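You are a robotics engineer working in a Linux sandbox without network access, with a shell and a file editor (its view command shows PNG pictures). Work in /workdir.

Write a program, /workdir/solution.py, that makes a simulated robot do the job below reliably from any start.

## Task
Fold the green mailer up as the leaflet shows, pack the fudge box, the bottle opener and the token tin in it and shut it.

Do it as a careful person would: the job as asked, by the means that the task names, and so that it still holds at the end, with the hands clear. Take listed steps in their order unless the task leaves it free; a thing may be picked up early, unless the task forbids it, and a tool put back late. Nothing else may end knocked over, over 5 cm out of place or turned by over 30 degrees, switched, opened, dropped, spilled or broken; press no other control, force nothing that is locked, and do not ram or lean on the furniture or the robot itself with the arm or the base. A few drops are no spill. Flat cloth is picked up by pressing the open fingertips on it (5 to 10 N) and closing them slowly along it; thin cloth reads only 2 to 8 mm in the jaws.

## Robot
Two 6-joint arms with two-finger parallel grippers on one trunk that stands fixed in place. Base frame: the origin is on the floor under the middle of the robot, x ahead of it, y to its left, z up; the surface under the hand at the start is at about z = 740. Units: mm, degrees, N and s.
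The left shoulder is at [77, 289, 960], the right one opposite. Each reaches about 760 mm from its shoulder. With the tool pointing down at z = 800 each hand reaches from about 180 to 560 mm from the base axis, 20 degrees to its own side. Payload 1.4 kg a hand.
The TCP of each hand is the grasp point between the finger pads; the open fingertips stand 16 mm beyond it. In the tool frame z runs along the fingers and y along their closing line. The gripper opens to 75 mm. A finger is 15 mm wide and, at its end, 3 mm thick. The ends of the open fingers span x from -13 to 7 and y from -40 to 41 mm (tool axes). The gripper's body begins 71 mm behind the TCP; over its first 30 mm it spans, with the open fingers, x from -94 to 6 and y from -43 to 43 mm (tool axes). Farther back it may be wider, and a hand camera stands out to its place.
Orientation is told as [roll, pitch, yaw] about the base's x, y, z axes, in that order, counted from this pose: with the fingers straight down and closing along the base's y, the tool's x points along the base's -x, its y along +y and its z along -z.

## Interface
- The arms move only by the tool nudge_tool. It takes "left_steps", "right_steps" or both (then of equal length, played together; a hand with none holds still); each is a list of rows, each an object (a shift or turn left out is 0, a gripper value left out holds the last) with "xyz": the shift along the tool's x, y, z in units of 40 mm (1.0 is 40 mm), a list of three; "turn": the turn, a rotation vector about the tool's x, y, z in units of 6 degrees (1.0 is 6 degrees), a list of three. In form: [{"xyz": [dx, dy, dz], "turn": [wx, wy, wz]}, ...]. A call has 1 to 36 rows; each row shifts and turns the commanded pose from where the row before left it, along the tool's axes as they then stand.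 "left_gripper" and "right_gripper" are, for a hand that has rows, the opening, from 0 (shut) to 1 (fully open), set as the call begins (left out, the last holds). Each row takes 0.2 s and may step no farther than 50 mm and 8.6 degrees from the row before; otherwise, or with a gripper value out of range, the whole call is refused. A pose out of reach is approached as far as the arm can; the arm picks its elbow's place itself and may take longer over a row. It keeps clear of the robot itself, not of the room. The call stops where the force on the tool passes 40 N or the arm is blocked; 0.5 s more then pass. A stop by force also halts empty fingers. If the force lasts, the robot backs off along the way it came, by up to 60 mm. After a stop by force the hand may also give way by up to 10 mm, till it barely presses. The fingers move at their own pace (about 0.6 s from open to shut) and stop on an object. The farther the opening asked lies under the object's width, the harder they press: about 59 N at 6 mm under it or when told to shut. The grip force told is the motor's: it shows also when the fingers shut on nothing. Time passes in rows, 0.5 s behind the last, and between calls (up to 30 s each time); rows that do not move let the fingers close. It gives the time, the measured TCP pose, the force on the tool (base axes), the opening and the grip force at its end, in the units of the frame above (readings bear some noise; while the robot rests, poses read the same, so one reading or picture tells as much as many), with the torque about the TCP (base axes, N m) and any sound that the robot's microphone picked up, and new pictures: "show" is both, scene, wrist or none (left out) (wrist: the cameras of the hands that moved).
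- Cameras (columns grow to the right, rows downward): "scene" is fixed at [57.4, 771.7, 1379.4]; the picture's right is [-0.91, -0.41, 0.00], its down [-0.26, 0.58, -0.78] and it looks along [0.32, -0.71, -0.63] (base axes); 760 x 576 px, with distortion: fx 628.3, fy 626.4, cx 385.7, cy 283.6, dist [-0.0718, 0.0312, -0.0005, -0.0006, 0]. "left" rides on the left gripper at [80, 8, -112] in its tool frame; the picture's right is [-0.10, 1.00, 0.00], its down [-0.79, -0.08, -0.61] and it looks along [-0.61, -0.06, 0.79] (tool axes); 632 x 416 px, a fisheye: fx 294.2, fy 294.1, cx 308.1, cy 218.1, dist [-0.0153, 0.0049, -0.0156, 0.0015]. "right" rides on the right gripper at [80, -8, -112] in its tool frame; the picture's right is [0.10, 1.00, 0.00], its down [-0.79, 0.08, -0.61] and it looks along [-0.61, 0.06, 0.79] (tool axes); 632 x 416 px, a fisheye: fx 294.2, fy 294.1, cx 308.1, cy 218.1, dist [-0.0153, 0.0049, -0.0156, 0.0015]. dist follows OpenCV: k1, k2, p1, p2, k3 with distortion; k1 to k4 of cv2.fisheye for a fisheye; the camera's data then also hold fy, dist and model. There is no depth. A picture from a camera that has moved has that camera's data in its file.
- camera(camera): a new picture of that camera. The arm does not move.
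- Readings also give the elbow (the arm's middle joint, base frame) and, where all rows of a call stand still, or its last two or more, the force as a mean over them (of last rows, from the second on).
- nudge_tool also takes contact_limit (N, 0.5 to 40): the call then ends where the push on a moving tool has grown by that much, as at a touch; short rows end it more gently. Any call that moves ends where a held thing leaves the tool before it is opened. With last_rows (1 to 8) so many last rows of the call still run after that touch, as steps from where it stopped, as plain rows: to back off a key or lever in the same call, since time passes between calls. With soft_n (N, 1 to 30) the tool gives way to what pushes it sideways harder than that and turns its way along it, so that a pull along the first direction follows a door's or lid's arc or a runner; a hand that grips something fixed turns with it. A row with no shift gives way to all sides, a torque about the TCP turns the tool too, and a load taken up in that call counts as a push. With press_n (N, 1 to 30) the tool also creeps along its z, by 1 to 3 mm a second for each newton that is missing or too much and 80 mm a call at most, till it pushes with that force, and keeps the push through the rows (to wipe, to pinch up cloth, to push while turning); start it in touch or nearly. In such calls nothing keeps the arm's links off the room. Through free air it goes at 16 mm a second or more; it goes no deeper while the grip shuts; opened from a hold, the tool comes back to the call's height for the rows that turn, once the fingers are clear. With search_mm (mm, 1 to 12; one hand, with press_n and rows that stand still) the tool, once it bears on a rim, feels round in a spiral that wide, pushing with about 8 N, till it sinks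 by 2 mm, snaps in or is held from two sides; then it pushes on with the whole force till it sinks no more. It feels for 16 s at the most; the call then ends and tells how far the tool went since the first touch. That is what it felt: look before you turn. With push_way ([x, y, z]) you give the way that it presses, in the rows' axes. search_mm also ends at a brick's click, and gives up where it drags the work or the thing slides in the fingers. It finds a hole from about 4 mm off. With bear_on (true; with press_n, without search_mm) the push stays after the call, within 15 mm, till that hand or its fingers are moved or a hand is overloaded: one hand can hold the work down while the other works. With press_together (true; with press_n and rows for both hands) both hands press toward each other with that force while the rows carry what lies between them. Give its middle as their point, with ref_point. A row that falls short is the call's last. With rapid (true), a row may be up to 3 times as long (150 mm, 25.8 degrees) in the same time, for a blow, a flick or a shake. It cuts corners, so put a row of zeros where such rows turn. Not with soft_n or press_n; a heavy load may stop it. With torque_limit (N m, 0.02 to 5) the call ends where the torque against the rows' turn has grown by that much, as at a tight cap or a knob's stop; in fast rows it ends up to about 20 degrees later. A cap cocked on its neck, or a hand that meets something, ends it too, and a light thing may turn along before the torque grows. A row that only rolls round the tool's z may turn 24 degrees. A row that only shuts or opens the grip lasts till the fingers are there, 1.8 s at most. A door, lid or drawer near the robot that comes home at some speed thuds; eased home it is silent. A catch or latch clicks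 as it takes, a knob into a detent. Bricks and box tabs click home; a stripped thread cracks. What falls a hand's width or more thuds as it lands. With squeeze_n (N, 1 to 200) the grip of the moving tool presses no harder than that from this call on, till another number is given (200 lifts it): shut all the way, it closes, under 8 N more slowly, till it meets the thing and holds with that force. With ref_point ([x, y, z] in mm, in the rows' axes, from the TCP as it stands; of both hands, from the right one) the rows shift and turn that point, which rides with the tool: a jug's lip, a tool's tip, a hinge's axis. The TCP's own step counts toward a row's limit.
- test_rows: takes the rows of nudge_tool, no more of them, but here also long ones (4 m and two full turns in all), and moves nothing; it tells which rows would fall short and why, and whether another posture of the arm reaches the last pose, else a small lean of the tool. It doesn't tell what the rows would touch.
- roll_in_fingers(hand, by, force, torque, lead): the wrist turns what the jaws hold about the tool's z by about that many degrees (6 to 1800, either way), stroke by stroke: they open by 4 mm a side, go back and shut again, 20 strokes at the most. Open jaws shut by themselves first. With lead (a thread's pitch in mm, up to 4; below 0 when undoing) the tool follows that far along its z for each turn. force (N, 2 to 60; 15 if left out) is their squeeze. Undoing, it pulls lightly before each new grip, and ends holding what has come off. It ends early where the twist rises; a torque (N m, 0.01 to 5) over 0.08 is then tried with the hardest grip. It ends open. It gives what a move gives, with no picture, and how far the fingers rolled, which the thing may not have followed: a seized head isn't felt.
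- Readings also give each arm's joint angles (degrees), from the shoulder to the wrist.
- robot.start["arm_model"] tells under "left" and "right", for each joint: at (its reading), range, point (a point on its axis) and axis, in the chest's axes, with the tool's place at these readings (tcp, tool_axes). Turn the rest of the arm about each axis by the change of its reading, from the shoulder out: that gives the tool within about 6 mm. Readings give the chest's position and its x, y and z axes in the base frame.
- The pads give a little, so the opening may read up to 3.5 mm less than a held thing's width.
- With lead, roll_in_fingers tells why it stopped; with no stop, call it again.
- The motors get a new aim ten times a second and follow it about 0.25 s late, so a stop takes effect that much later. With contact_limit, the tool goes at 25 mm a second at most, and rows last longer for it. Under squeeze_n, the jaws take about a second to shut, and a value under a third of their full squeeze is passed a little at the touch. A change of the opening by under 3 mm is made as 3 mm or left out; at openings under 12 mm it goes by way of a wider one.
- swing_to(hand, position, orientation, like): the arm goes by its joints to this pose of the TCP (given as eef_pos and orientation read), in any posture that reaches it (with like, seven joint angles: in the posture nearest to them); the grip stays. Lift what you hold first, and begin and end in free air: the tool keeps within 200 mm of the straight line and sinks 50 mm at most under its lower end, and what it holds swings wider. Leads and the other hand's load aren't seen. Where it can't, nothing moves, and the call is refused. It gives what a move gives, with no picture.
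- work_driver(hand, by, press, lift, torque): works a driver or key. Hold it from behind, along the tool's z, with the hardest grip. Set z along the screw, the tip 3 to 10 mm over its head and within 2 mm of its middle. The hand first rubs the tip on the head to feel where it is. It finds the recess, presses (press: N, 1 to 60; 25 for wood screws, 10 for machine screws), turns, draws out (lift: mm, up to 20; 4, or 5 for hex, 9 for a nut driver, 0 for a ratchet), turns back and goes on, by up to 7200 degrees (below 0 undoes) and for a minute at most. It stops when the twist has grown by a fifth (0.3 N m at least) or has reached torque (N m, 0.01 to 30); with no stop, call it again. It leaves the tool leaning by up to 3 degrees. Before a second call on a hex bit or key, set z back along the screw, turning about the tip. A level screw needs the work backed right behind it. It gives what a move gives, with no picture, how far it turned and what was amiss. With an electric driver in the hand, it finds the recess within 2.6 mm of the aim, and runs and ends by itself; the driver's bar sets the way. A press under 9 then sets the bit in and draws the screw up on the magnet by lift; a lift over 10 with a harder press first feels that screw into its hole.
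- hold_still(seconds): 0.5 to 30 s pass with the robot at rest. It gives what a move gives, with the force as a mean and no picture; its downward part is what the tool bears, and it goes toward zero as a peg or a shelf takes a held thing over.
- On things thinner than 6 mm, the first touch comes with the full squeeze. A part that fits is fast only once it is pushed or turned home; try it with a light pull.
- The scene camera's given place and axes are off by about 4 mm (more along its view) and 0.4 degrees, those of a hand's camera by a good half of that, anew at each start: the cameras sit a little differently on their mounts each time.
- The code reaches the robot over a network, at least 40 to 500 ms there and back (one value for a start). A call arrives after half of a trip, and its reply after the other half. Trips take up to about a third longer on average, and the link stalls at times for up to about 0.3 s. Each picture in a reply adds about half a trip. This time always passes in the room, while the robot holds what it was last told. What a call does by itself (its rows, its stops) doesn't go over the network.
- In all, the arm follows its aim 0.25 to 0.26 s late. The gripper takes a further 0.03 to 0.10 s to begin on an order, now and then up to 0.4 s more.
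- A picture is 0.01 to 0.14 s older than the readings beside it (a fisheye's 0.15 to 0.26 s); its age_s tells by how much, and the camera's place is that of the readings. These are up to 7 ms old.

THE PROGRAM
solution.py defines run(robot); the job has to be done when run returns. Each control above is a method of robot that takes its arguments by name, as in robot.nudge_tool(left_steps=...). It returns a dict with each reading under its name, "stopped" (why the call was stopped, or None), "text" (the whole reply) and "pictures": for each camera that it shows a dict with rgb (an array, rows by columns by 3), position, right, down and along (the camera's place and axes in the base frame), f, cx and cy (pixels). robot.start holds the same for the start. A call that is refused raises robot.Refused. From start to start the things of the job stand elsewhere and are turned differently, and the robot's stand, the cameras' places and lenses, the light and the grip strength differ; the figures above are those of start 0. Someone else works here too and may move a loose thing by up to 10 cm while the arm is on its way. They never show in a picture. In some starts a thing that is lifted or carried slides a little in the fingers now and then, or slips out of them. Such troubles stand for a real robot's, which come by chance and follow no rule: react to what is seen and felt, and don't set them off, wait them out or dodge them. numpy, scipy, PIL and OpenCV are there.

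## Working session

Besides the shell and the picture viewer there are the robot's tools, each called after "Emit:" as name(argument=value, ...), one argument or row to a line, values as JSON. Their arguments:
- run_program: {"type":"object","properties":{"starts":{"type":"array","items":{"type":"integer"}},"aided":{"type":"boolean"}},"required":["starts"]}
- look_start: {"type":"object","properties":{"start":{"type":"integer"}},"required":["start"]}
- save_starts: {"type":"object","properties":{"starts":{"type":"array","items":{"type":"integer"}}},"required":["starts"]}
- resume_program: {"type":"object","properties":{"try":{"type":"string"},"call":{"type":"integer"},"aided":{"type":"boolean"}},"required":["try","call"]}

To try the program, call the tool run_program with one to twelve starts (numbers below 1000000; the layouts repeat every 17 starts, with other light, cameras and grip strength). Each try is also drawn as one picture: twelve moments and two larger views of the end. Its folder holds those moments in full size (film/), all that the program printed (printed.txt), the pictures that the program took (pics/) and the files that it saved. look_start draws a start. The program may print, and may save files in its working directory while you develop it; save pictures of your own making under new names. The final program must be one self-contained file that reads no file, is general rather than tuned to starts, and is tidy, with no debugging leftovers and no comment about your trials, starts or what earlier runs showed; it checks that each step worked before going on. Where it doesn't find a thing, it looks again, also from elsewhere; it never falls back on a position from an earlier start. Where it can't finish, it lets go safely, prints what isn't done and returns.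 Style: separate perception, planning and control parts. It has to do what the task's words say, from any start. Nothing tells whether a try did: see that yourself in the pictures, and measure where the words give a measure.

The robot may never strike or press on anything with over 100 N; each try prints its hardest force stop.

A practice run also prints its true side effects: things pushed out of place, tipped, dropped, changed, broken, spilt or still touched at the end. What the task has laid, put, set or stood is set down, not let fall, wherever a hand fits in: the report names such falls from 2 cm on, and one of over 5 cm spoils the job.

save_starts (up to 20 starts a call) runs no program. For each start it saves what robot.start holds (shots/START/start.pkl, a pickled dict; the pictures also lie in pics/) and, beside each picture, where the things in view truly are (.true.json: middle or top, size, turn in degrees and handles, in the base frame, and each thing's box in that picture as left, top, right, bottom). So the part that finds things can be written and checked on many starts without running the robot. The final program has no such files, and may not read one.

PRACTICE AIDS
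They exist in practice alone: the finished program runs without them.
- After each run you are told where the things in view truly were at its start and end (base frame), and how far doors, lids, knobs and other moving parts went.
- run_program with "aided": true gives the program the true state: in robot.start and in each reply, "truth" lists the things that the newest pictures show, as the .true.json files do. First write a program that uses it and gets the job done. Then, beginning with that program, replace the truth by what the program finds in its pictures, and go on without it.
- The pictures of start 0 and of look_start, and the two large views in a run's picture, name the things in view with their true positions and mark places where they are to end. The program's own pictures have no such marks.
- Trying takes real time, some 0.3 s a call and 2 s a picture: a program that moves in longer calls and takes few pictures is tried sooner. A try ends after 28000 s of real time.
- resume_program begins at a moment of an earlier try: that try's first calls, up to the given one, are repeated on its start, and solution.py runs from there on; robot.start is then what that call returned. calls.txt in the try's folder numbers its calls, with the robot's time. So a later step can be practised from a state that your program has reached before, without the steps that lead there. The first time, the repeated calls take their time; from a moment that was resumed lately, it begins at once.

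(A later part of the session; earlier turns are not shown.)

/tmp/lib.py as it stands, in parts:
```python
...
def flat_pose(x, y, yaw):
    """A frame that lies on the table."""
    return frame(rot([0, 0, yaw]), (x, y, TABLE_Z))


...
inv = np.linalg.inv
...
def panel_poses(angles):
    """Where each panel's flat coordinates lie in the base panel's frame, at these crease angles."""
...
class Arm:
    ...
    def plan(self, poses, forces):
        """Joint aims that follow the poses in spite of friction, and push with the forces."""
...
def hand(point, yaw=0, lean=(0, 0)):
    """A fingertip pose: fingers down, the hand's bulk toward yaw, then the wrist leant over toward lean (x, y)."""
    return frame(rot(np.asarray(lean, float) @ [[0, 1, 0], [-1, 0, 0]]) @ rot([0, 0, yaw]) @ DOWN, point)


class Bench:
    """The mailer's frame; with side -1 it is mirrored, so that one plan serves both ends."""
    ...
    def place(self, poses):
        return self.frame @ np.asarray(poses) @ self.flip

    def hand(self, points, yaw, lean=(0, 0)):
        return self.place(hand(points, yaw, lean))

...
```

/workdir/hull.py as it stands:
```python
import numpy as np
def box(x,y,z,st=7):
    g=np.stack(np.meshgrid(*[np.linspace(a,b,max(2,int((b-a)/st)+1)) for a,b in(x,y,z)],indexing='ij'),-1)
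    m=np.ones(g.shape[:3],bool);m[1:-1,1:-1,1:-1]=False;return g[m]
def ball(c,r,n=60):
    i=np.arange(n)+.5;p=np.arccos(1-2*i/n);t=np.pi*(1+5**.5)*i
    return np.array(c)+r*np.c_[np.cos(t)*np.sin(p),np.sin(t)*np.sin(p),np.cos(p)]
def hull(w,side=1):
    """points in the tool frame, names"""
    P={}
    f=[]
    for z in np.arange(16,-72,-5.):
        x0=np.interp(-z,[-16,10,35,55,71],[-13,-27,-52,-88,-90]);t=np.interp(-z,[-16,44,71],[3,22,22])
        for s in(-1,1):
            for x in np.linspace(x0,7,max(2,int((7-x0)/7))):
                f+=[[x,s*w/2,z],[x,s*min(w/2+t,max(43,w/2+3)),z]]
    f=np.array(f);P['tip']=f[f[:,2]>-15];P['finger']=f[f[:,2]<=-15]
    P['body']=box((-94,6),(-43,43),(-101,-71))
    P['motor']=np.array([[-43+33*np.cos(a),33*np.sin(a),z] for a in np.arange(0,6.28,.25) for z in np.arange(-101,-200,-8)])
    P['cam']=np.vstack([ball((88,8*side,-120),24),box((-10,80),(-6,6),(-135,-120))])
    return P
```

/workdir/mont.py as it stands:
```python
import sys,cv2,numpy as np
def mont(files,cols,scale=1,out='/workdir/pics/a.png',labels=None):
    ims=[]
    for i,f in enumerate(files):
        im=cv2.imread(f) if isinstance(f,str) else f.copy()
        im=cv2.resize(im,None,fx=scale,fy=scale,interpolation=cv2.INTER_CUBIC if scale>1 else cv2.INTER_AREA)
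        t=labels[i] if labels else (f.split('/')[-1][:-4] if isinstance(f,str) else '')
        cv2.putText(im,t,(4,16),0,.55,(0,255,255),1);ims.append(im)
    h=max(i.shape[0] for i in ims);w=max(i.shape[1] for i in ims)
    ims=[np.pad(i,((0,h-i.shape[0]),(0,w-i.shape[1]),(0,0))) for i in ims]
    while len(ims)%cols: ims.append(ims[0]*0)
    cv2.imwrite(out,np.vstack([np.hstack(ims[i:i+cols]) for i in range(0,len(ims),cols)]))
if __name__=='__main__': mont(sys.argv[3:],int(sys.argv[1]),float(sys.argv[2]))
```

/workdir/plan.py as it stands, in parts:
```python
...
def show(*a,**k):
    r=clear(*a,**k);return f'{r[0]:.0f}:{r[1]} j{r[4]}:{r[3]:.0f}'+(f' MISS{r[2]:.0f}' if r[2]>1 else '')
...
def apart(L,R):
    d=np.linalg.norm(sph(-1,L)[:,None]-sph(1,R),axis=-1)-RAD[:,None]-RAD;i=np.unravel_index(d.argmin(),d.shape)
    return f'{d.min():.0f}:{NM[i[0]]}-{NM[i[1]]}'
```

```bash
cd /workdir; ./lg | cut -c1-200
```

```text
== fold_wings 532 | 
538.7 wing [120.1 72.3 138.5] lag [1.9 -2.2 -3.2] load [-0.3 0.1 -0.3] w 64.7 F [2 2] | L back ear=89.5 L outer=89.6 L top=91.3 M=[397 -4 741 -91 0] R back ear=89.5 R inner=86 R outer=89.6 R top=93.4 
538.7 wing [121.1 72.6 137.7] lag [0.9 -2.5 -2.4] load [-0.2 -0.4 -0.4] w 64.7 F [2 2] | 
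543 wing [111.9 41.6 139.9] lag [-2.4 -0.7 -1.5] load [-2.4 3 -3.5] w 2 F [7 5] | L inner=88.2 L wing=52.1 M=[397 1 742 -93 0] R wing=45.6 lid=-6.8 tuck flap=_
543 wing [106.2 38.3 142.3] lag [3.3 2.6 -3.9] load [-0.3 1.3 -2.4] w 2 F [7 5] | 
545.9 wing [84.4 30.8 139.2] lag [-0.5 -0.4 -1] load [-0.3 0.3 0.8] w 2 F [6 7] | L wing=93.9 M=[400 -5 741 -90 0] R wing=95.1 lid=-5 tuck flap=-4.3 R outer=_
545.9 wing [84.4 34.1 141.6] lag [-0.4 -3.8 -3.4] load [0 -1 -0.3] w 2 F [6 7] | 
548.2 wing [80.9 0.7 121.3] lag [2.4 1.2 -2.5] load [-0.4 1.4 0.7] w 2 F [5 2] | L front ear=89.5 M=[400 -7 742 -90 0] R front ear=89.5 R wing=97.6 R outer=89.6 lid=19.2 L back ear=_ R back ear=_ tuck
548.2 wing [84.9 3.9 124.5] lag [-1.5 -2 -5.7] load [-0.8 1.2 -1.5] w 2 F [5 2] | 
550.3 wing [82.6 -11.1 99.7] lag [0.8 -1 -1.6] load [-0.1 -0.8 1.5] w 2 F [4 5] | L back ear=89.5 L wing=95 M=[402 -4 741 -90 0] lid=_
550.3 wing [82.3 -8.7 104] lag [1 -3.3 -5.9] load [0.6 -0.8 -3.3] w 2 F [4 5] | 
== tuck_in 550.3 | 
554.8 let go [-164 -28 147.5] lag [-1 -2 2.5] load [-6.3 -8.9 8.8] w 20.1 F [5 5] | L wing=87 R back ear=89.5 front=89.4 lid=37.7 tuck flap=-4.9 L outer=_ L inner=_ L front ear=_ L back ear=_
559.4 on lid [-45.1 20.7 130.3] lag [0.1 -11.8 -0.5] load [-1 -3 -1.3] w 0 F [8 5] | 
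563.7 let go [-45.1 15.4 127.7] lag [0.2 -6.5 2.1] load [-1.5 -2.4 0.4] w 0 F [5 6] | L back ear=89.5 L front ear=89.5 L inner=88.3 L wing=53.4 L outer=89.6 M=[376 12 742 -81 0] R wing=56 back=91.2 li
565.1 lid down [-51.4 -8.6 102.7] lag [6.4 2.3 11.6] load [1.1 0.6 -1.8] w 0 F [6 5] | M=[358 13 744 -76 9]
576 pinned [132.2 -13.8 9.9] lag [-37.2 18.8 56.1] load [0.2 -0.9 -1.8] w 0 F [6 1] | R back ear=89.5 R front ear=89.5 R inner=86.4 R outer=89.6 R wing=_ L front ear=_ L inner=_ L outer=_
580.4 above tuck [5.6 -21.6 219.7] lag [-0.6 0.2 1.3] load [1.2 1.4 0.5] w 0 F [5 2] | M=[359 13 741 -76 0] R wing=56 front=89.5 L top=_ L back ear=_
582.7 tuck 48 22 [3 -68 150.6] lag [2 8.5 11.3] load [-0.5 -1 2.7] w 0 F [5 2] | L top=91.1 M=[184 -7 505 -103 4] lid=15.3 tuck flap=6.6 front=_
TROUBLE fell | 
```

```bash
cd /workdir; grep -n "let go\|on lid\|lid down" runs/039*/log.txt | cut -c1-420; ls runs/039*/film; python3 mont.py 3 0.6 runs/039*/film/{06,07,08,09,10,11}*
```

```text
13:554.8 let go [-164.0, -28.0, 147.5] lag [-1.0, -2.0, 2.5] load [-6.3, -8.9, 8.8] w 20.1 F [5, 5] L lid wing=87.0 L top=91.1 M=[403.0, -4.0, 741.0, -91.0, 0] R back ear=89.5 R front ear=89.5 R inner=86.4 R lid wing=96.8 R outer=89.6 R top=93.0 front=89.4 lid=37.7 tuck flap=-4.9
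14:559.4 on lid [-45.1, 20.7, 130.3] lag [0.1, -11.8, -0.5] load [-1.0, -3.0, -1.3] w 0.0 F [8, 5] L lid wing=87.1 L top=91.1 M=[403.0, -4.0, 741.0, -91.0, 0] R back ear=89.5 R front ear=89.5 R inner=86.4 R lid wing=96.6 R outer=89.6 R top=93.0 front=89.4 lid=37.8 tuck flap=-4.8
15:563.7 let go [-45.1, 15.4, 127.7] lag [0.2, -6.5, 2.1] load [-1.5, -2.4, 0.4] w 0.0 F [5, 6] L back ear=89.5 L front ear=89.5 L inner=88.3 L lid wing=53.4 L outer=89.6 L top=91.1 M=[376.0, 12.0, 742.0, -81.0, 0] R lid wing=56.0 R top=93.0 back=91.2 lid=20.1 tuck flap=4.1
16:565.1 lid down [-51.4, -8.6, 102.7] lag [6.4, 2.3, 11.6] load [1.1, 0.6, -1.8] w 0.0 F [6, 5] L back ear=89.5 L front ear=89.5 L inner=88.3 L lid wing=53.4 L outer=89.6 L top=91.1 M=[358.0, 13.0, 744.0, -76.0, 9] R lid wing=56.0 R top=93.0 back=91.2 lid=20.1 tuck flap=4.1
00_464s.png
01_464s.png
02_489s.png
03_489s.png
04_516s.png
05_516s.png
06_546s.png
07_546s.png
08_576s.png
09_576s.png
10_583s.png
11_583s.png
```

View /workdir/pics/a.png

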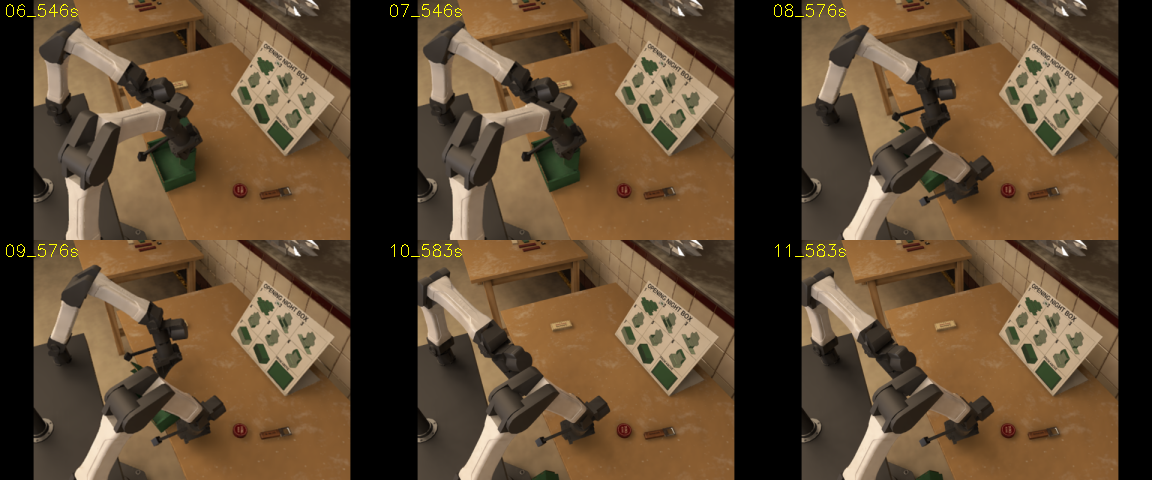

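```bash
cd /workdir
cat > /tmp/p.py <<'E'
exec(open('/workdir/plan.py').read())
w=('wing',1)
def P(box,side,lam,phi,th,d=35,s=72):
    g=inv(panel_poses({'back':90})[w])@hand([87+d,59,64+s],180,(lam,0));return Bench(box,side).place(panel_poses({'back':90,'lid':phi,w:th})[w]@g)
for bx in (400,430):
  box=flat_pose(bx,0,-90)
  for lam in (45,55,65):
    print(bx,lam,[show(1,P(box,1,lam,-5,th),box,{'back':90,'lid':-5,'tuck':-10},names=('lid','tuck'),w=3,skip=()) for th in (0,130,140,150)])
    print('   ',[apart(P(box,-1,lam,-5,a),P(box,1,lam,-5,150)) for a in (0,30,45,60)],[apart(P(box,-1,lam,-5,a),P(box,1,lam,-5,a)) for a in (84,88,92)])
E
python3 /tmp/p.py
```

```text
400 45 ['26:tip-lid j4:33', '15:finger-tuck j4:26', '9:finger-tuck j4:10', '3:finger-tuck j4:2 MISS64']
    ['12:bodyC-j5m', '5:fing-cam', '-9:fing-cam', '-20:fing-cam'] ['72:j5m-j5m', '51:j5m-j5m', '29:j5m-j5m']
400 55 ['28:tip-lid j5:33', '18:tip-lid j4:27', '14:tip-lid j4:6', '9:tip-lid j4:2 MISS130']
    ['-12:fing-cam', '-39:fing-cam', '-31:fing-cam', '-16:fing-cam'] ['82:bodyB-bodyB', '56:j5m-j5m', '30:j5m-j5m']
400 65 ['30:tip-lid j5:23', '20:tip-lid j5:26', '16:tip-lid j4:2 MISS12', '11:tip-lid j4:2 MISS150']
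    ['16:bodyC-j5m', '-10:bodyC-j5m', '-16:bodyC-j5m', '-15:fing-boom'] ['85:bodyB-bodyB', '65:j5m-j5m', '35:j5m-j5m']
430 45 ['26:tip-lid j4:27', '15:finger-tuck j4:25', '9:finger-tuck j4:7', '3:finger-tuck j4:2 MISS60']
    ['3:fing-cam', '-24:fing-cam', '-37:fing-cam', '-41:fing-cam'] ['77:j5m-j5m', '55:j5m-j5m', '34:j5m-j5m']
430 55 ['28:tip-lid j4:31', '18:tip-lid j4:28', '14:tip-lid j4:5', '9:tip-lid j4:2 MISS49']
    ['8:bodyC-j5m', '-15:fing-cam', '-22:fing-cam', '-20:fing-cam'] ['82:bodyB-bodyB', '61:j5m-j5m', '35:j5m-j5m']
430 65 ['30:tip-lid j5:23', '20:tip-lid j5:26', '16:tip-lid j4:2 MISS14', '11:tip-lid j6:2 MISS134']
    ['28:bodyC-j5m', '-2:bodyC-j5m', '-14:bodyC-j5m', '-21:bodyC-j5m'] ['85:bodyB-bodyB', '70:bodyB-bodyB', '41:j5m-j5m']
```

```bash
cd /workdir && ls && wc -l src/*.py x/*.py
```

```text
cam.py
col0.py
col1.py
col2.py
col3.py
col4.py
dry.py
fit0.pkl
fit0.py
fit1.py
fit2.py
fit3.py
fit4.py
hull.py
last
lg
lib0.py
mk
mont.py
pics
plan.py
runs
shots
solution.py
src
start0
t1.py
t2.py
top.py
x
   82 src/a_geom.py
   73 src/b_kin.py
   74 src/c_cam.py
   84 src/d_mailer.py
   38 src/e_see.py
  235 src/f_ctl.py
  420 src/g_job.py
   13 x/base.py
   61 x/cal.py
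   16 x/dbg.py
   48 x/dev.py
   35 x/e1.py
   40 x/e10.py
   28 x/e11.py
   19 x/e12.py
   26 x/e2.py
   15 x/e3.py
   37 x/e4.py
   30 x/e5.py
   49 x/e6.py
   21 x/e7.py
   32 x/e8.py
   30 x/e9.py
   30 x/kin.py
 1536 total
```

```bash
cd /workdir && cat src/a_geom.py src/b_kin.py src/c_cam.py src/d_mailer.py
```

```text
import numpy as np
import cv2
from scipy import ndimage, optimize
from scipy.spatial.transform import Rotation

# ======================================================================
# Geometry: poses are 4 x 4 matrices, lengths in mm, angles in degrees
# ======================================================================

DOWN = np.diag([-1.0, 1.0, -1.0])
TABLE_Z = 740.0


def rot(vector):
    """Rotation matrices from rotation vectors."""
    v = np.radians(np.asarray(vector, float))
    return Rotation.from_rotvec(v.reshape(-1, 3)).as_matrix().reshape(v.shape[:-1] + (3, 3))


def unrot(matrix):
    """Rotation vectors from rotation matrices."""
    m = np.asarray(matrix)[..., :3, :3]
    return np.degrees(Rotation.from_matrix(m.reshape(-1, 3, 3)).as_rotvec()).reshape(m.shape[:-2] + (3,))


def frame(rotation=np.eye(3), origin=(0, 0, 0)):
    rotation, origin = np.asarray(rotation, float), np.asarray(origin, float)
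    pose = np.zeros(np.broadcast_shapes(rotation.shape[:-2], origin.shape[:-1]) + (4, 4))
    pose[..., :3, :3], pose[..., :3, 3], pose[..., 3, 3] = rotation, origin, 1
    return pose


def shift(x, y, z):
    return frame(origin=(x, y, z))


def turn_about(point, vector):
    r = rot(vector)
    return frame(r, point - r @ np.asarray(point, float))


def flat_pose(x, y, yaw):
    """A frame that lies on the table."""
    return frame(rot([0, 0, yaw]), (x, y, TABLE_Z))


def yaw_of(pose):
    return np.degrees(np.arctan2(pose[1, 0], pose[0, 0]))


def laid_flat(pose):
    return flat_pose(pose[0, 3], pose[1, 3], yaw_of(pose))


def wrap(angle, period=360):
    return (angle + period / 2) % period - period / 2


def apply(pose, points):
    return np.asarray(points, float) @ pose[:3, :3].T + pose[:3, 3]


def unit(v):
    v = np.asarray(v, float)
    return v / (np.linalg.norm(v, axis=-1, keepdims=True) + 1e-12)


def gap(a, b):
    """Shift and turn that lead from pose b to pose a."""
    turn = unrot(a[..., :3, :3] @ np.swapaxes(b[..., :3, :3], -1, -2))
    return np.concatenate([a[..., :3, 3] - b[..., :3, 3], turn], -1)


def nudged(pose, step):
    return frame(rot(step[..., 3:]) @ pose[..., :3, :3], pose[..., :3, 3] + step[..., :3])


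def blend(a, b, share):
    return nudged(a, np.multiply.outer(share, gap(b, a)))


inv = np.linalg.inv


# ======================================================================
# Arm kinematics, and the model of how the true hand differs from its reading
# ======================================================================

JOINTS = [0, 1, 3, 4, 5, 6]
STIFFNESS = np.radians([80, 80, 80, 40, 10, 10])           # N m per degree
FRICTION_LAG = np.array([0.3, 1.25, 0.9, 0.7, 0.7, 0.55])  # degrees
BACKLASH = 0.14
# joint zeros (6), base shift and turn (6), tool shift and turn (6), sag of joints 2 to 5 (4)
ERROR_SPREAD = np.array([1, 1, 1, 4, 1, 1, 15, 15, 8, 1, 1.5, 1, 2, 2, 2, .3, .3, .3, .05, .08, .3, .5])
ERROR_MEAN = np.concatenate([np.zeros(18), [0.03, 0.03, 0.5, 0.8]])


class Chain:
    """Forward and inverse kinematics of one arm; all methods take batches."""

    def __init__(self, model, chest):
        self.at = np.array(model["at"])[JOINTS]
        self.limits = np.array(model["range"])[JOINTS]
        self.points = np.array(model["point"])[JOINTS] + chest
        self.axes = unit(np.array(model["axis"])[JOINTS])
        axes = Rotation.from_matrix(np.array(model["tool_axes"]).T).as_matrix()
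        self.tool = frame(axes, np.array(model["tcp"]) + chest)

    def links(self, q):
        """The tool's pose, and a point and the axis of each joint."""
        turns = rot((q - self.at)[..., None] * self.axes)
        moves = frame(turns, self.points - (turns @ self.points[..., None])[..., 0])
        pose, points, axes = frame(origin=np.zeros(q.shape[:-1] + (3,))), [], []
        for i in range(6):
            points.append(pose[..., :3, :3] @ self.points[i] + pose[..., :3, 3])
            axes.append(pose[..., :3, :3] @ self.axes[i])
            pose = pose @ moves[..., i, :, :]
        return pose @ self.tool, np.stack(points, -2), np.stack(axes, -2)

    def read_pose(self, q):
        return self.links(q)[0]

    def jacobian(self, q, tool_point=(0, 0, 0)):
        """Shift (mm) and turn (degrees) per degree of each joint."""
        pose, points, axes = self.links(q)
        at = pose[..., :3, :3] @ np.asarray(tool_point, float) + pose[..., :3, 3]
        return np.swapaxes(np.concatenate([np.radians(np.cross(axes, at[..., None, :] - points)), axes], -1), -1, -2)

    def weight_torque(self, q):
        pose, points, axes = self.links(q)
        hand = pose[..., :3, :3] @ np.array([-43.0, 0, -110]) + pose[..., :3, 3]
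        masses = [(points[..., 1:3, :].mean(-2), 1.3, 1), (points[..., 2:4, :].mean(-2), 1.0, 2),
                  (points[..., 4, :], 0.4, 3), (hand, 1.0, 5)]
        return sum((np.cross(c[..., None, :] - points, [0, 0, -9.81e-3 * kg]) * axes).sum(-1) * (np.arange(6) <= last)
                   for c, kg, last in masses)

    def true_pose(self, q, errors):
        sag = self.weight_torque(q) * np.concatenate([[0], errors[18:22], [0]])
        base = shift(*errors[6:9]) @ turn_about(self.points[0], errors[9:12])
        return base @ self.read_pose(q + errors[:6] + sag) @ frame(rot(errors[15:18]), errors[12:15])

    def solve(self, poses, q, errors=None):
        """Joint angles for the poses (true ones, given errors), and by how many mm each is missed."""
        q = np.broadcast_to(q, poses.shape[:-2] + (6,)).copy()
        scale = np.array([1, 1, 1, 3, 3, 3.0])
        for _ in range(40):
            miss = gap(poses, self.read_pose(q) if errors is None else self.true_pose(q, errors)) * scale
            if np.abs(miss).max() < 0.03:
                break
            j = self.jacobian(q) * scale[:, None]
            jt = np.swapaxes(j, -1, -2)
            step = np.linalg.solve(jt @ j + 0.01 * np.eye(6), jt @ miss[..., None])[..., 0]
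            step /= np.maximum(1, np.abs(step).max(-1, keepdims=True) / 25)
            q = np.clip(q + step, self.limits[:, 0] + 2, self.limits[:, 1] - 2)
        return q, np.linalg.norm(miss, axis=-1)


# ======================================================================
# Perception: cameras
# ======================================================================

class View:
    """A picture with its lens; pose is the camera's frame (right, down, along)."""

    def __init__(self, picture):
        self.rgb = np.asarray(picture["rgb"], np.float32)
        self.focal = np.array([picture["f"], picture.get("fy", picture["f"])])
        self.centre = np.array([picture["cx"], picture["cy"]])
        self.dist = np.array(picture.get("dist", np.zeros(5)), float)
        self.fisheye = picture.get("model") == "fisheye"
        axes = Rotation.from_matrix(np.array([picture[k] for k in ("right", "down", "along")]).T).as_matrix()
        self.pose = frame(axes, picture["position"])

    def pixels(self, local):
        """Pixels of points given in the camera's frame, and which of them are in the picture."""
        x, y, z = np.moveaxis(local, -1, 0)
        k = self.dist
        if self.fisheye:
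            r = np.hypot(x, y) + 1e-9
            a = np.arctan2(r, z)
            s = a * (1 + a**2 * (k[0] + a**2 * (k[1] + a**2 * (k[2] + a**2 * k[3])))) / r
            u, v, seen = x * s, y * s, a < 1.08
        else:
            x, y = x / np.maximum(z, 1), y / np.maximum(z, 1)
            r2 = np.minimum(x * x + y * y, 4)
            s = 1 + r2 * (k[0] + r2 * (k[1] + r2 * k[4]))
            u = x * s + 2 * k[2] * x * y + k[3] * (r2 + 2 * x * x)
            v = y * s + k[2] * (r2 + 2 * y * y) + 2 * k[3] * x * y
            seen = (z > 1) & (r2 < 1.6)
        uv = np.stack([u, v], -1) * self.focal + self.centre
        size = np.array(self.rgb.shape[1::-1])
        return uv, seen & np.all((uv > 2) & (uv < size - 3), -1)

    def project(self, points, pose=None):
        pose = self.pose if pose is None else pose
        return self.pixels((np.asarray(points, float) - pose[:3, 3]) @ pose[:3, :3])

    def sample(self, uv, image=None):
        uv = uv.astype(np.float32)
        return cv2.remap(self.rgb if image is None else image, uv[..., 0], uv[..., 1], cv2.INTER_LINEAR)


FINGER_CORNERS = np.array([[6.5, -39, 15], [6.5, 39, 15]])


def finger_tips(view, mount):
    """Pixels of the two open fingertips, near where the camera's nominal mount puts them; None if unclear."""
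    found = []
    for side in (-1, 1):
        tip, inside = view.project([FINGER_CORNERS[(side + 1) // 2], [-6, side * 39, -14]], mount)[0]
        corner = np.round(tip).astype(int) - 30
        patch = cv2.GaussianBlur(view.rgb[corner[1]:corner[1] + 90, corner[0]:corner[0] + 60], (0, 0), 0.6)
        u, v = np.round(inside).astype(int) - corner
        finger = np.median(patch[v - 3:v + 4, u - 3:u + 4].reshape(-1, 3), 0)
        around = patch[12:18, 18:42].reshape(-1, 3)
        contrast = np.median(around, 0) - finger
        share = (patch - finger) @ contrast / (contrast @ contrast + 1e-6)
        if np.linalg.norm(contrast) < 20 or share[12:18, 18:42].std() > 0.15:
            return None
        labels = ndimage.label(ndimage.binary_opening(share < 0.5, np.ones((2, 2))))[0]
        rows, cols = np.nonzero((labels == labels[v, u]) & (labels > 0))
        if not len(rows):
            return None
        near = rows < rows.min() + 4
        seen = corner + [cols[near].mean(), rows[near].mean() - 2]
        if np.linalg.norm(seen - tip) > 14:
            return None
        found.append(seen)
    return np.array(found)


# ======================================================================
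# The mailer: panels as cut from the flat blank. x runs along the long walls, y toward the lid.
# ======================================================================

BOARD = 2.6
LEFT, RIGHT = -1, 1


def mirrored(half):
    return half + [(-x, y) for x, y in half[::-1]]


def blank_panels():
    """name: (parent, a point of the crease, the flat direction away from the crease, outline)."""
    notch = [(10, -121.8), (7, -114.8), (0.1, -111.8)]
    panels = {
        "base": (None, None, None, mirrored([(98.4, -59), (98.4, 59)])),
        "front": ("base", (0, -59), (0, -1), mirrored(notch[::-1] + [(95, -121.8), (95, -59)])),
        "back": ("base", (0, 59), (0, 1), mirrored([(95, 59), (95, 122)])),
        "lid": ("back", (0, 122), (0, 1), mirrored([(87, 122), (87, 236.7)])),
        "tuck": ("lid", (0, 236.7), (0, 1), mirrored([(82.5, 236.7), (82.2, 274.6), (77, 286.9), (65.1, 294.4)])),
    }
    ear = [(95, 62), (145, 62), (149.5, 66), (149.5, 104.1), (124.4, 118), (95, 119.9)]
    wing = [(87, 124.7), (99.9, 127.3), (112.5, 135.5), (126.3, 150.2), (140.8, 172.9), (140.8, 211.8), (87, 230.8)]
    for s in (LEFT, RIGHT):
        for name, parent, crease, outline in (
                ("front ear", "front", 95, [(x, -y) for x, y in ear]),
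                ("back ear", "back", 95, ear),
                ("outer", "base", 98.4, [(98.4, -60.5), (161.3, -60.5), (161.3, 60.5), (98.4, 60.5)]),
                ("top", ("outer", s), 161.3, [(161.3, -56.6), (168.1, -56.3), (168.1, 56.3), (161.3, 56.6)]),
                ("inner", ("top", s), 168.1, [(168.1, -56.3), (228.7, -53.4), (228.7, 53.4), (168.1, 56.3)]),
                ("wing", "lid", 87, wing)):
            panels[name, s] = (parent, (s * crease, 0), (s, 0), [(s * x, y) for x, y in outline])
    return panels


PANELS = blank_panels()


def panel_poses(angles):
    """Where each panel's flat coordinates lie in the base panel's frame, at these crease angles."""
    poses = {}
    for name, (parent, crease, away, _) in PANELS.items():
        if parent is None:
            poses[name] = np.eye(4)
        else:
            axis = np.array([away[1], -away[0], 0.0])
            poses[name] = poses[parent] @ turn_about(np.array([*crease, BOARD / 2]), axis * angles.get(name, 0))
    return poses


def on_panel(name, angles, point):
    """Where a point of a panel, given in flat coordinates, lies at these crease angles."""
    return apply(panel_poses(angles)[name], point)


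def on_blank(points):
    """Which flat points lie on the card."""
    shapes = [np.array(p[3], np.float32) for p in PANELS.values()]
    return np.array([any(cv2.pointPolygonTest(s, (float(x), float(y)), False) >= 0 for s in shapes) for x, y in points])


def blank_rim(step=4.0):
    """Points along the flat blank's outer rim, with their outward normals."""
    points, normals = [], []
    for *_, outline in PANELS.values():
        corners = np.array(outline, float)
        sense = np.sign(cv2.contourArea(corners.astype(np.float32), True))
        for a, b in zip(corners, np.roll(corners, -1, 0)):
            length = np.linalg.norm(b - a)
            if length > 11:
                along = np.linspace(3, length - 3, max(2, int(length / step)))
                points += list(a + np.outer(along, (b - a) / length))
                normals += [sense * np.array([b[1] - a[1], a[0] - b[0]]) / length] * len(along)
    points, normals = np.array(points), np.array(normals)
    tab = (np.abs(points[:, 0]) > 225) & (np.abs(np.abs(points[:, 1]) - 31) < 13)
    keep = ~on_blank(points + 5 * normals) & ~tab
    return (np.column_stack([points[keep], np.full(keep.sum(), BOARD)]),
            np.column_stack([normals[keep], np.zeros(keep.sum())]))


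RIM, RIM_NORMALS = blank_rim()
```

```bash
cd /workdir && cat src/f_ctl.py
```

```text
# ======================================================================
# Control: the arms, commanded in true room coordinates
# ======================================================================

TIP = np.array([0.0, 0, 16])   # the shut fingertips in the tool's frame


class Trouble(Exception):
    """A step did not work."""


class Arm:
    def __init__(self, name, start):
        self.name = name
        self.chain = Chain(start["arm_model"][name], np.array(start["chest position"]))
        self.errors = ERROR_MEAN.copy()
        self.sightings = []
        self.heading = np.zeros(6)
        self.push = np.zeros(6)
        self.lags = np.array([-FRICTION_LAG, FRICTION_LAG])
        self.run_up = np.zeros(6)
        self.take(start)
        self.aim, self.aim_q, self.goal_q = self.reading, self.q, self.q
        self.mount = self.nominal_mount = inv(self.reading) @ View(start["pictures"][name]).pose

    def take(self, reply):
        turn = Rotation.from_euler("xyz", reply[self.name + "_orientation"], degrees=True).as_matrix()
        self.reading = frame(turn @ DOWN, reply[self.name + "_eef_pos"])
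        self.q = self.chain.solve(self.reading, np.array(reply[self.name + "_joint angles"])[JOINTS])[0]
        self.force = np.array(reply.get(self.name + "_mean force", reply[self.name + "_wrist_force"]))
        self.width = reply[self.name + "_gripper_width"]

    @property
    def link_q(self):
        """The links' angles: the motors' angles less the play in the gears."""
        return self.q - BACKLASH * np.clip((self.aim_q - self.q) / FRICTION_LAG, -1, 1)

    @property
    def pose(self):
        """Where the fingertips truly are."""
        return self.chain.true_pose(self.link_q, self.errors) @ shift(*TIP)

    @property
    def goal(self):
        """Where the fingertips were last sent."""
        return self.chain.true_pose(self.goal_q, self.errors) @ shift(*TIP)

    @property
    def camera(self):
        return self.chain.true_pose(self.link_q, self.errors) @ self.mount

    @property
    def load(self):
        """The force that the fingertips exert, from how far the soft joints stay behind their aims."""
        jacobian = self.chain.jacobian(self.q, TIP)[:3] * np.degrees(1e-3)
        behind = self.aim_q - self.q - self.lags.mean(0) - 0.7 * self.heading * FRICTION_LAG
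        return np.linalg.lstsq((jacobian / STIFFNESS / FRICTION_LAG).T, behind / FRICTION_LAG, rcond=None)[0]

    def easy_lean(self, points, more=0):
        """The lean toward the shoulder that brings points on the table well within reach."""
        home = self.chain.points[0, :2] - np.asarray(points)[..., :2]
        return unit(home) * (more + np.maximum(0, np.linalg.norm(home, axis=-1, keepdims=True) - 440) * 0.23)

    def joints_for(self, poses):
        return self.chain.solve(poses @ shift(*-TIP), self.goal_q, self.errors)

    def plan(self, poses, forces):
        """Joint aims that follow the poses in spite of friction, and push with the forces."""
        q, miss = self.joints_for(poses)
        if miss.max() > 4:
            raise Trouble(f"the {self.name} hand cannot reach {np.round(poses[miss.argmax(), :3, 3])}")
        jacobian = self.chain.jacobian(q, TIP) * np.repeat([np.degrees(1e-3), 1], 3)[:, None]
        push = (jacobian[:, :forces.shape[1]] * forces[..., None]).sum(1) / STIFFNESS
        aims = []
        for row, extra in zip(q, push):
            moved = row - self.goal_q
            self.heading = np.clip(self.heading + moved / 0.15, -1, 1)
            self.run_up = np.where(moved * self.run_up >= 0, self.run_up + moved, moved)
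            aims.append(row + self.lead(self.heading) + extra)
            self.goal_q, self.push = row, extra
        return np.array(aims)

    def lead(self, heading):
        """How far the aim has to run ahead of joints that move this way."""
        return self.lags.mean(0) + heading * ((self.lags[1] - self.lags[0]) / 2 + BACKLASH)

    def learn_lags(self):
        """After a free move, note how far each joint that ran a good way stayed behind its aim."""
        for way, sign in enumerate((-1, 1)):
            lag = sign * np.clip(sign * (self.aim_q - self.q), 0.3 * FRICTION_LAG, 1.7 * FRICTION_LAG)
            self.lags[way] += np.where(sign * self.run_up > 3, 0.25 * (lag - self.lags[way]), 0)

    def correction(self):
        """A joint aim that takes each joint the rest of the way to its goal."""
        miss = self.goal_q - self.link_q
        lag = self.aim_q - self.q
        far = np.abs(miss) > 0.15
        onward = lag * np.sign(miss) > 0.6 * FRICTION_LAG
        aim = np.where(onward, self.aim_q + 0.8 * miss, self.goal_q + self.lead(0.8 * np.sign(miss)))
        self.heading = np.where(far, np.sign(miss), self.heading)
        return np.where(far, aim, self.aim_q)

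    def calibrate(self, blanks):
        """Fit the error model to the sightings: (link angles, blank number, camera in the blank's frame)."""
        q = np.array([s[0] for s in self.sightings])
        seen = np.array([blanks[s[1]] @ s[2] for s in self.sightings]) @ inv(self.mount)

        def misfit(errors):
            miss = gap(seen, self.chain.true_pose(q, errors)) / [.7, .7, .7, .15, .15, .15]
            return np.concatenate([miss.ravel(), (errors - ERROR_MEAN) / ERROR_SPREAD])

        fit = optimize.least_squares(misfit, self.errors, x_scale=ERROR_SPREAD)
        self.errors = fit.x
        return np.abs(fit.fun[:6 * len(q)]).max()


class Rig:
    """Both arms."""

    def __init__(self, robot):
        self.robot = robot
        self.left, self.right = Arm("left", robot.start), Arm("right", robot.start)
        self.arms = [self.left, self.right]
        self.reply = robot.start

    def take(self, reply):
        self.reply = reply
        for arm in self.arms:
            arm.take(reply)

    def send(self, aims, grips=None, **options):
        """Play joint aims, {arm: rows}; returns False if the robot stopped or fell short."""
        count = max(len(a) for a in aims.values())
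        tracks = {arm: np.vstack([arm.aim_q, a] + [a[-1:]] * (count - len(a))) for arm, a in aims.items()}
        strides = np.array([gap(p[1:], p[:-1]) for p in (arm.chain.read_pose(t) for arm, t in tracks.items())])
        parts = np.maximum(np.linalg.norm(strides[..., :3], axis=-1) / 45, np.linalg.norm(strides[..., 3:], axis=-1) / 8)
        times = np.concatenate([i + np.arange(1, n + 1) / n for i, n in enumerate(parts.max(0).astype(int) + 1)])
        for first in range(0, len(times), 36):
            call = dict(options)
            for arm, track in tracks.items():
                q = np.array([np.interp(times[first:first + 36], np.arange(count + 1), joint) for joint in track.T]).T
                poses = arm.chain.read_pose(q)
                steps = inv(np.concatenate([[arm.aim], poses[:-1]])) @ poses
                call[arm.name + "_steps"] = [{"xyz": (s[:3, 3] / 40).tolist(), "turn": (unrot(s) / 6).tolist()}
                                             for s in steps]
                if grips and arm in grips:
                    call[arm.name + "_gripper"] = float(np.clip(grips[arm] / 75, 0, 1))
                arm.aim, arm.aim_q = poses[-1], q[-1]
            self.take(self.robot.nudge_tool(**call))
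            if self.reply["stopped"] or "short" in self.reply["text"]:
                log("STOP", self.reply["stopped"], [l for l in self.reply["text"].split("\n") if "short" in l])
                for arm in tracks:
                    arm.aim, arm.aim_q, arm.goal_q = arm.reading, arm.q, arm.q
                return False
        return True

    def move(self, paths, speed=150, push=None, grips=None, wait=0, rest=1, **options):
        """Take the fingertips through poses, {arm: poses}, in step with each other. push: {arm: force or forces}."""
        ways = {arm: np.concatenate([[arm.goal], np.reshape(p, (-1, 4, 4))]) for arm, p in paths.items()}
        legs = np.array([gap(w[1:], w[:-1]) for w in ways.values()])
        lengths = np.maximum(np.linalg.norm(legs[..., :3], axis=-1), 4 * np.linalg.norm(legs[..., 3:], axis=-1)).max(0)
        marks = np.concatenate([[0], np.cumsum(lengths + 1e-3)])
        count = int(marks[-1] / (0.2 * speed)) + 1
        at = np.interp(np.arange(1 - wait, count + 1) / count * marks[-1], marks, np.arange(len(marks)))
        leg = np.minimum(at.astype(int), len(lengths) - 1)
        aims = {}
        for (arm, way), steps in zip(ways.items(), legs):
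            poses = nudged(way[leg], steps[leg] * (at - leg)[:, None])
            forces = (np.zeros((len(lengths), 1)) + (push or {}).get(arm, np.zeros(3)))[leg]
            rows = arm.plan(poses, forces)
            aims[arm] = np.vstack([rows] + [rows[-1:]] * rest)
        done = self.send(aims, grips, **options)
        if done and rest >= 2 and not push:
            for arm in aims:
                arm.learn_lags()
        return done

    def press(self, forces, first=0.08):
        """Lean on what the fingertips touch, building the forces up gently."""
        shares = [s for s in (0.08, 0.16, 0.3, 0.6, 1, 1) if s >= first]
        return self.send({arm: arm.plan(np.array([arm.goal] * len(shares)), np.outer(shares, force))
                          for arm, force in forces.items()})

    def settle(self, *arms, within=1.2, tries=3):
        """Bring free hands the last millimetres to their goals."""
        for _ in range(tries):
            off = [arm for arm in arms if np.linalg.norm(arm.pose[:3, 3] - arm.goal[:3, 3]) > within]
            if not off or not self.send({arm: np.array([arm.correction()] * 2) for arm in off}):
                break

    def grip(self, widths, **options):
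        return self.send({arm: arm.aim_q[None] for arm in widths}, widths, **options)

    def look(self, arm=None):
        """A new picture from a hand's camera, placed by the error model, or from the scene camera."""
        name = arm.name if arm else "scene"
        reply = self.robot.camera(camera=name)
        view = View(reply["pictures"][name])
        if arm:
            if arm.name + "_eef_pos" in reply:
                self.take(reply)
            view.pose = arm.camera
        self.seen = reply
        return view


def hand(point, yaw=0, lean=(0, 0)):
    """A fingertip pose: fingers down, the hand's bulk toward yaw, then the wrist leant over toward lean (x, y)."""
    return frame(rot(np.asarray(lean, float) @ [[0, 1, 0], [-1, 0, 0]]) @ rot([0, 0, yaw]) @ DOWN, point)


class Bench:
    """The mailer's frame; with side -1 it is mirrored, so that one plan serves both ends."""

    def __init__(self, box, side=1):
        self.frame = box @ np.diag([side, 1.0, 1, 1])
        self.flip = np.diag([1, side, 1.0, 1])

    def place(self, poses):
        return self.frame @ np.asarray(poses) @ self.flip

    def hand(self, points, yaw, lean=(0, 0)):
        return self.place(hand(points, yaw, lean))

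    def vector(self, v):
        return np.asarray(v, float) @ self.frame[:3, :3].T

    def wrench(self, force, lever):
        force = self.vector(force)
        return np.concatenate([force, np.cross(self.vector(lever), force) / 1000])

    def tip(self, arm):
        return apply(inv(self.frame), arm.pose[:3, 3])
```

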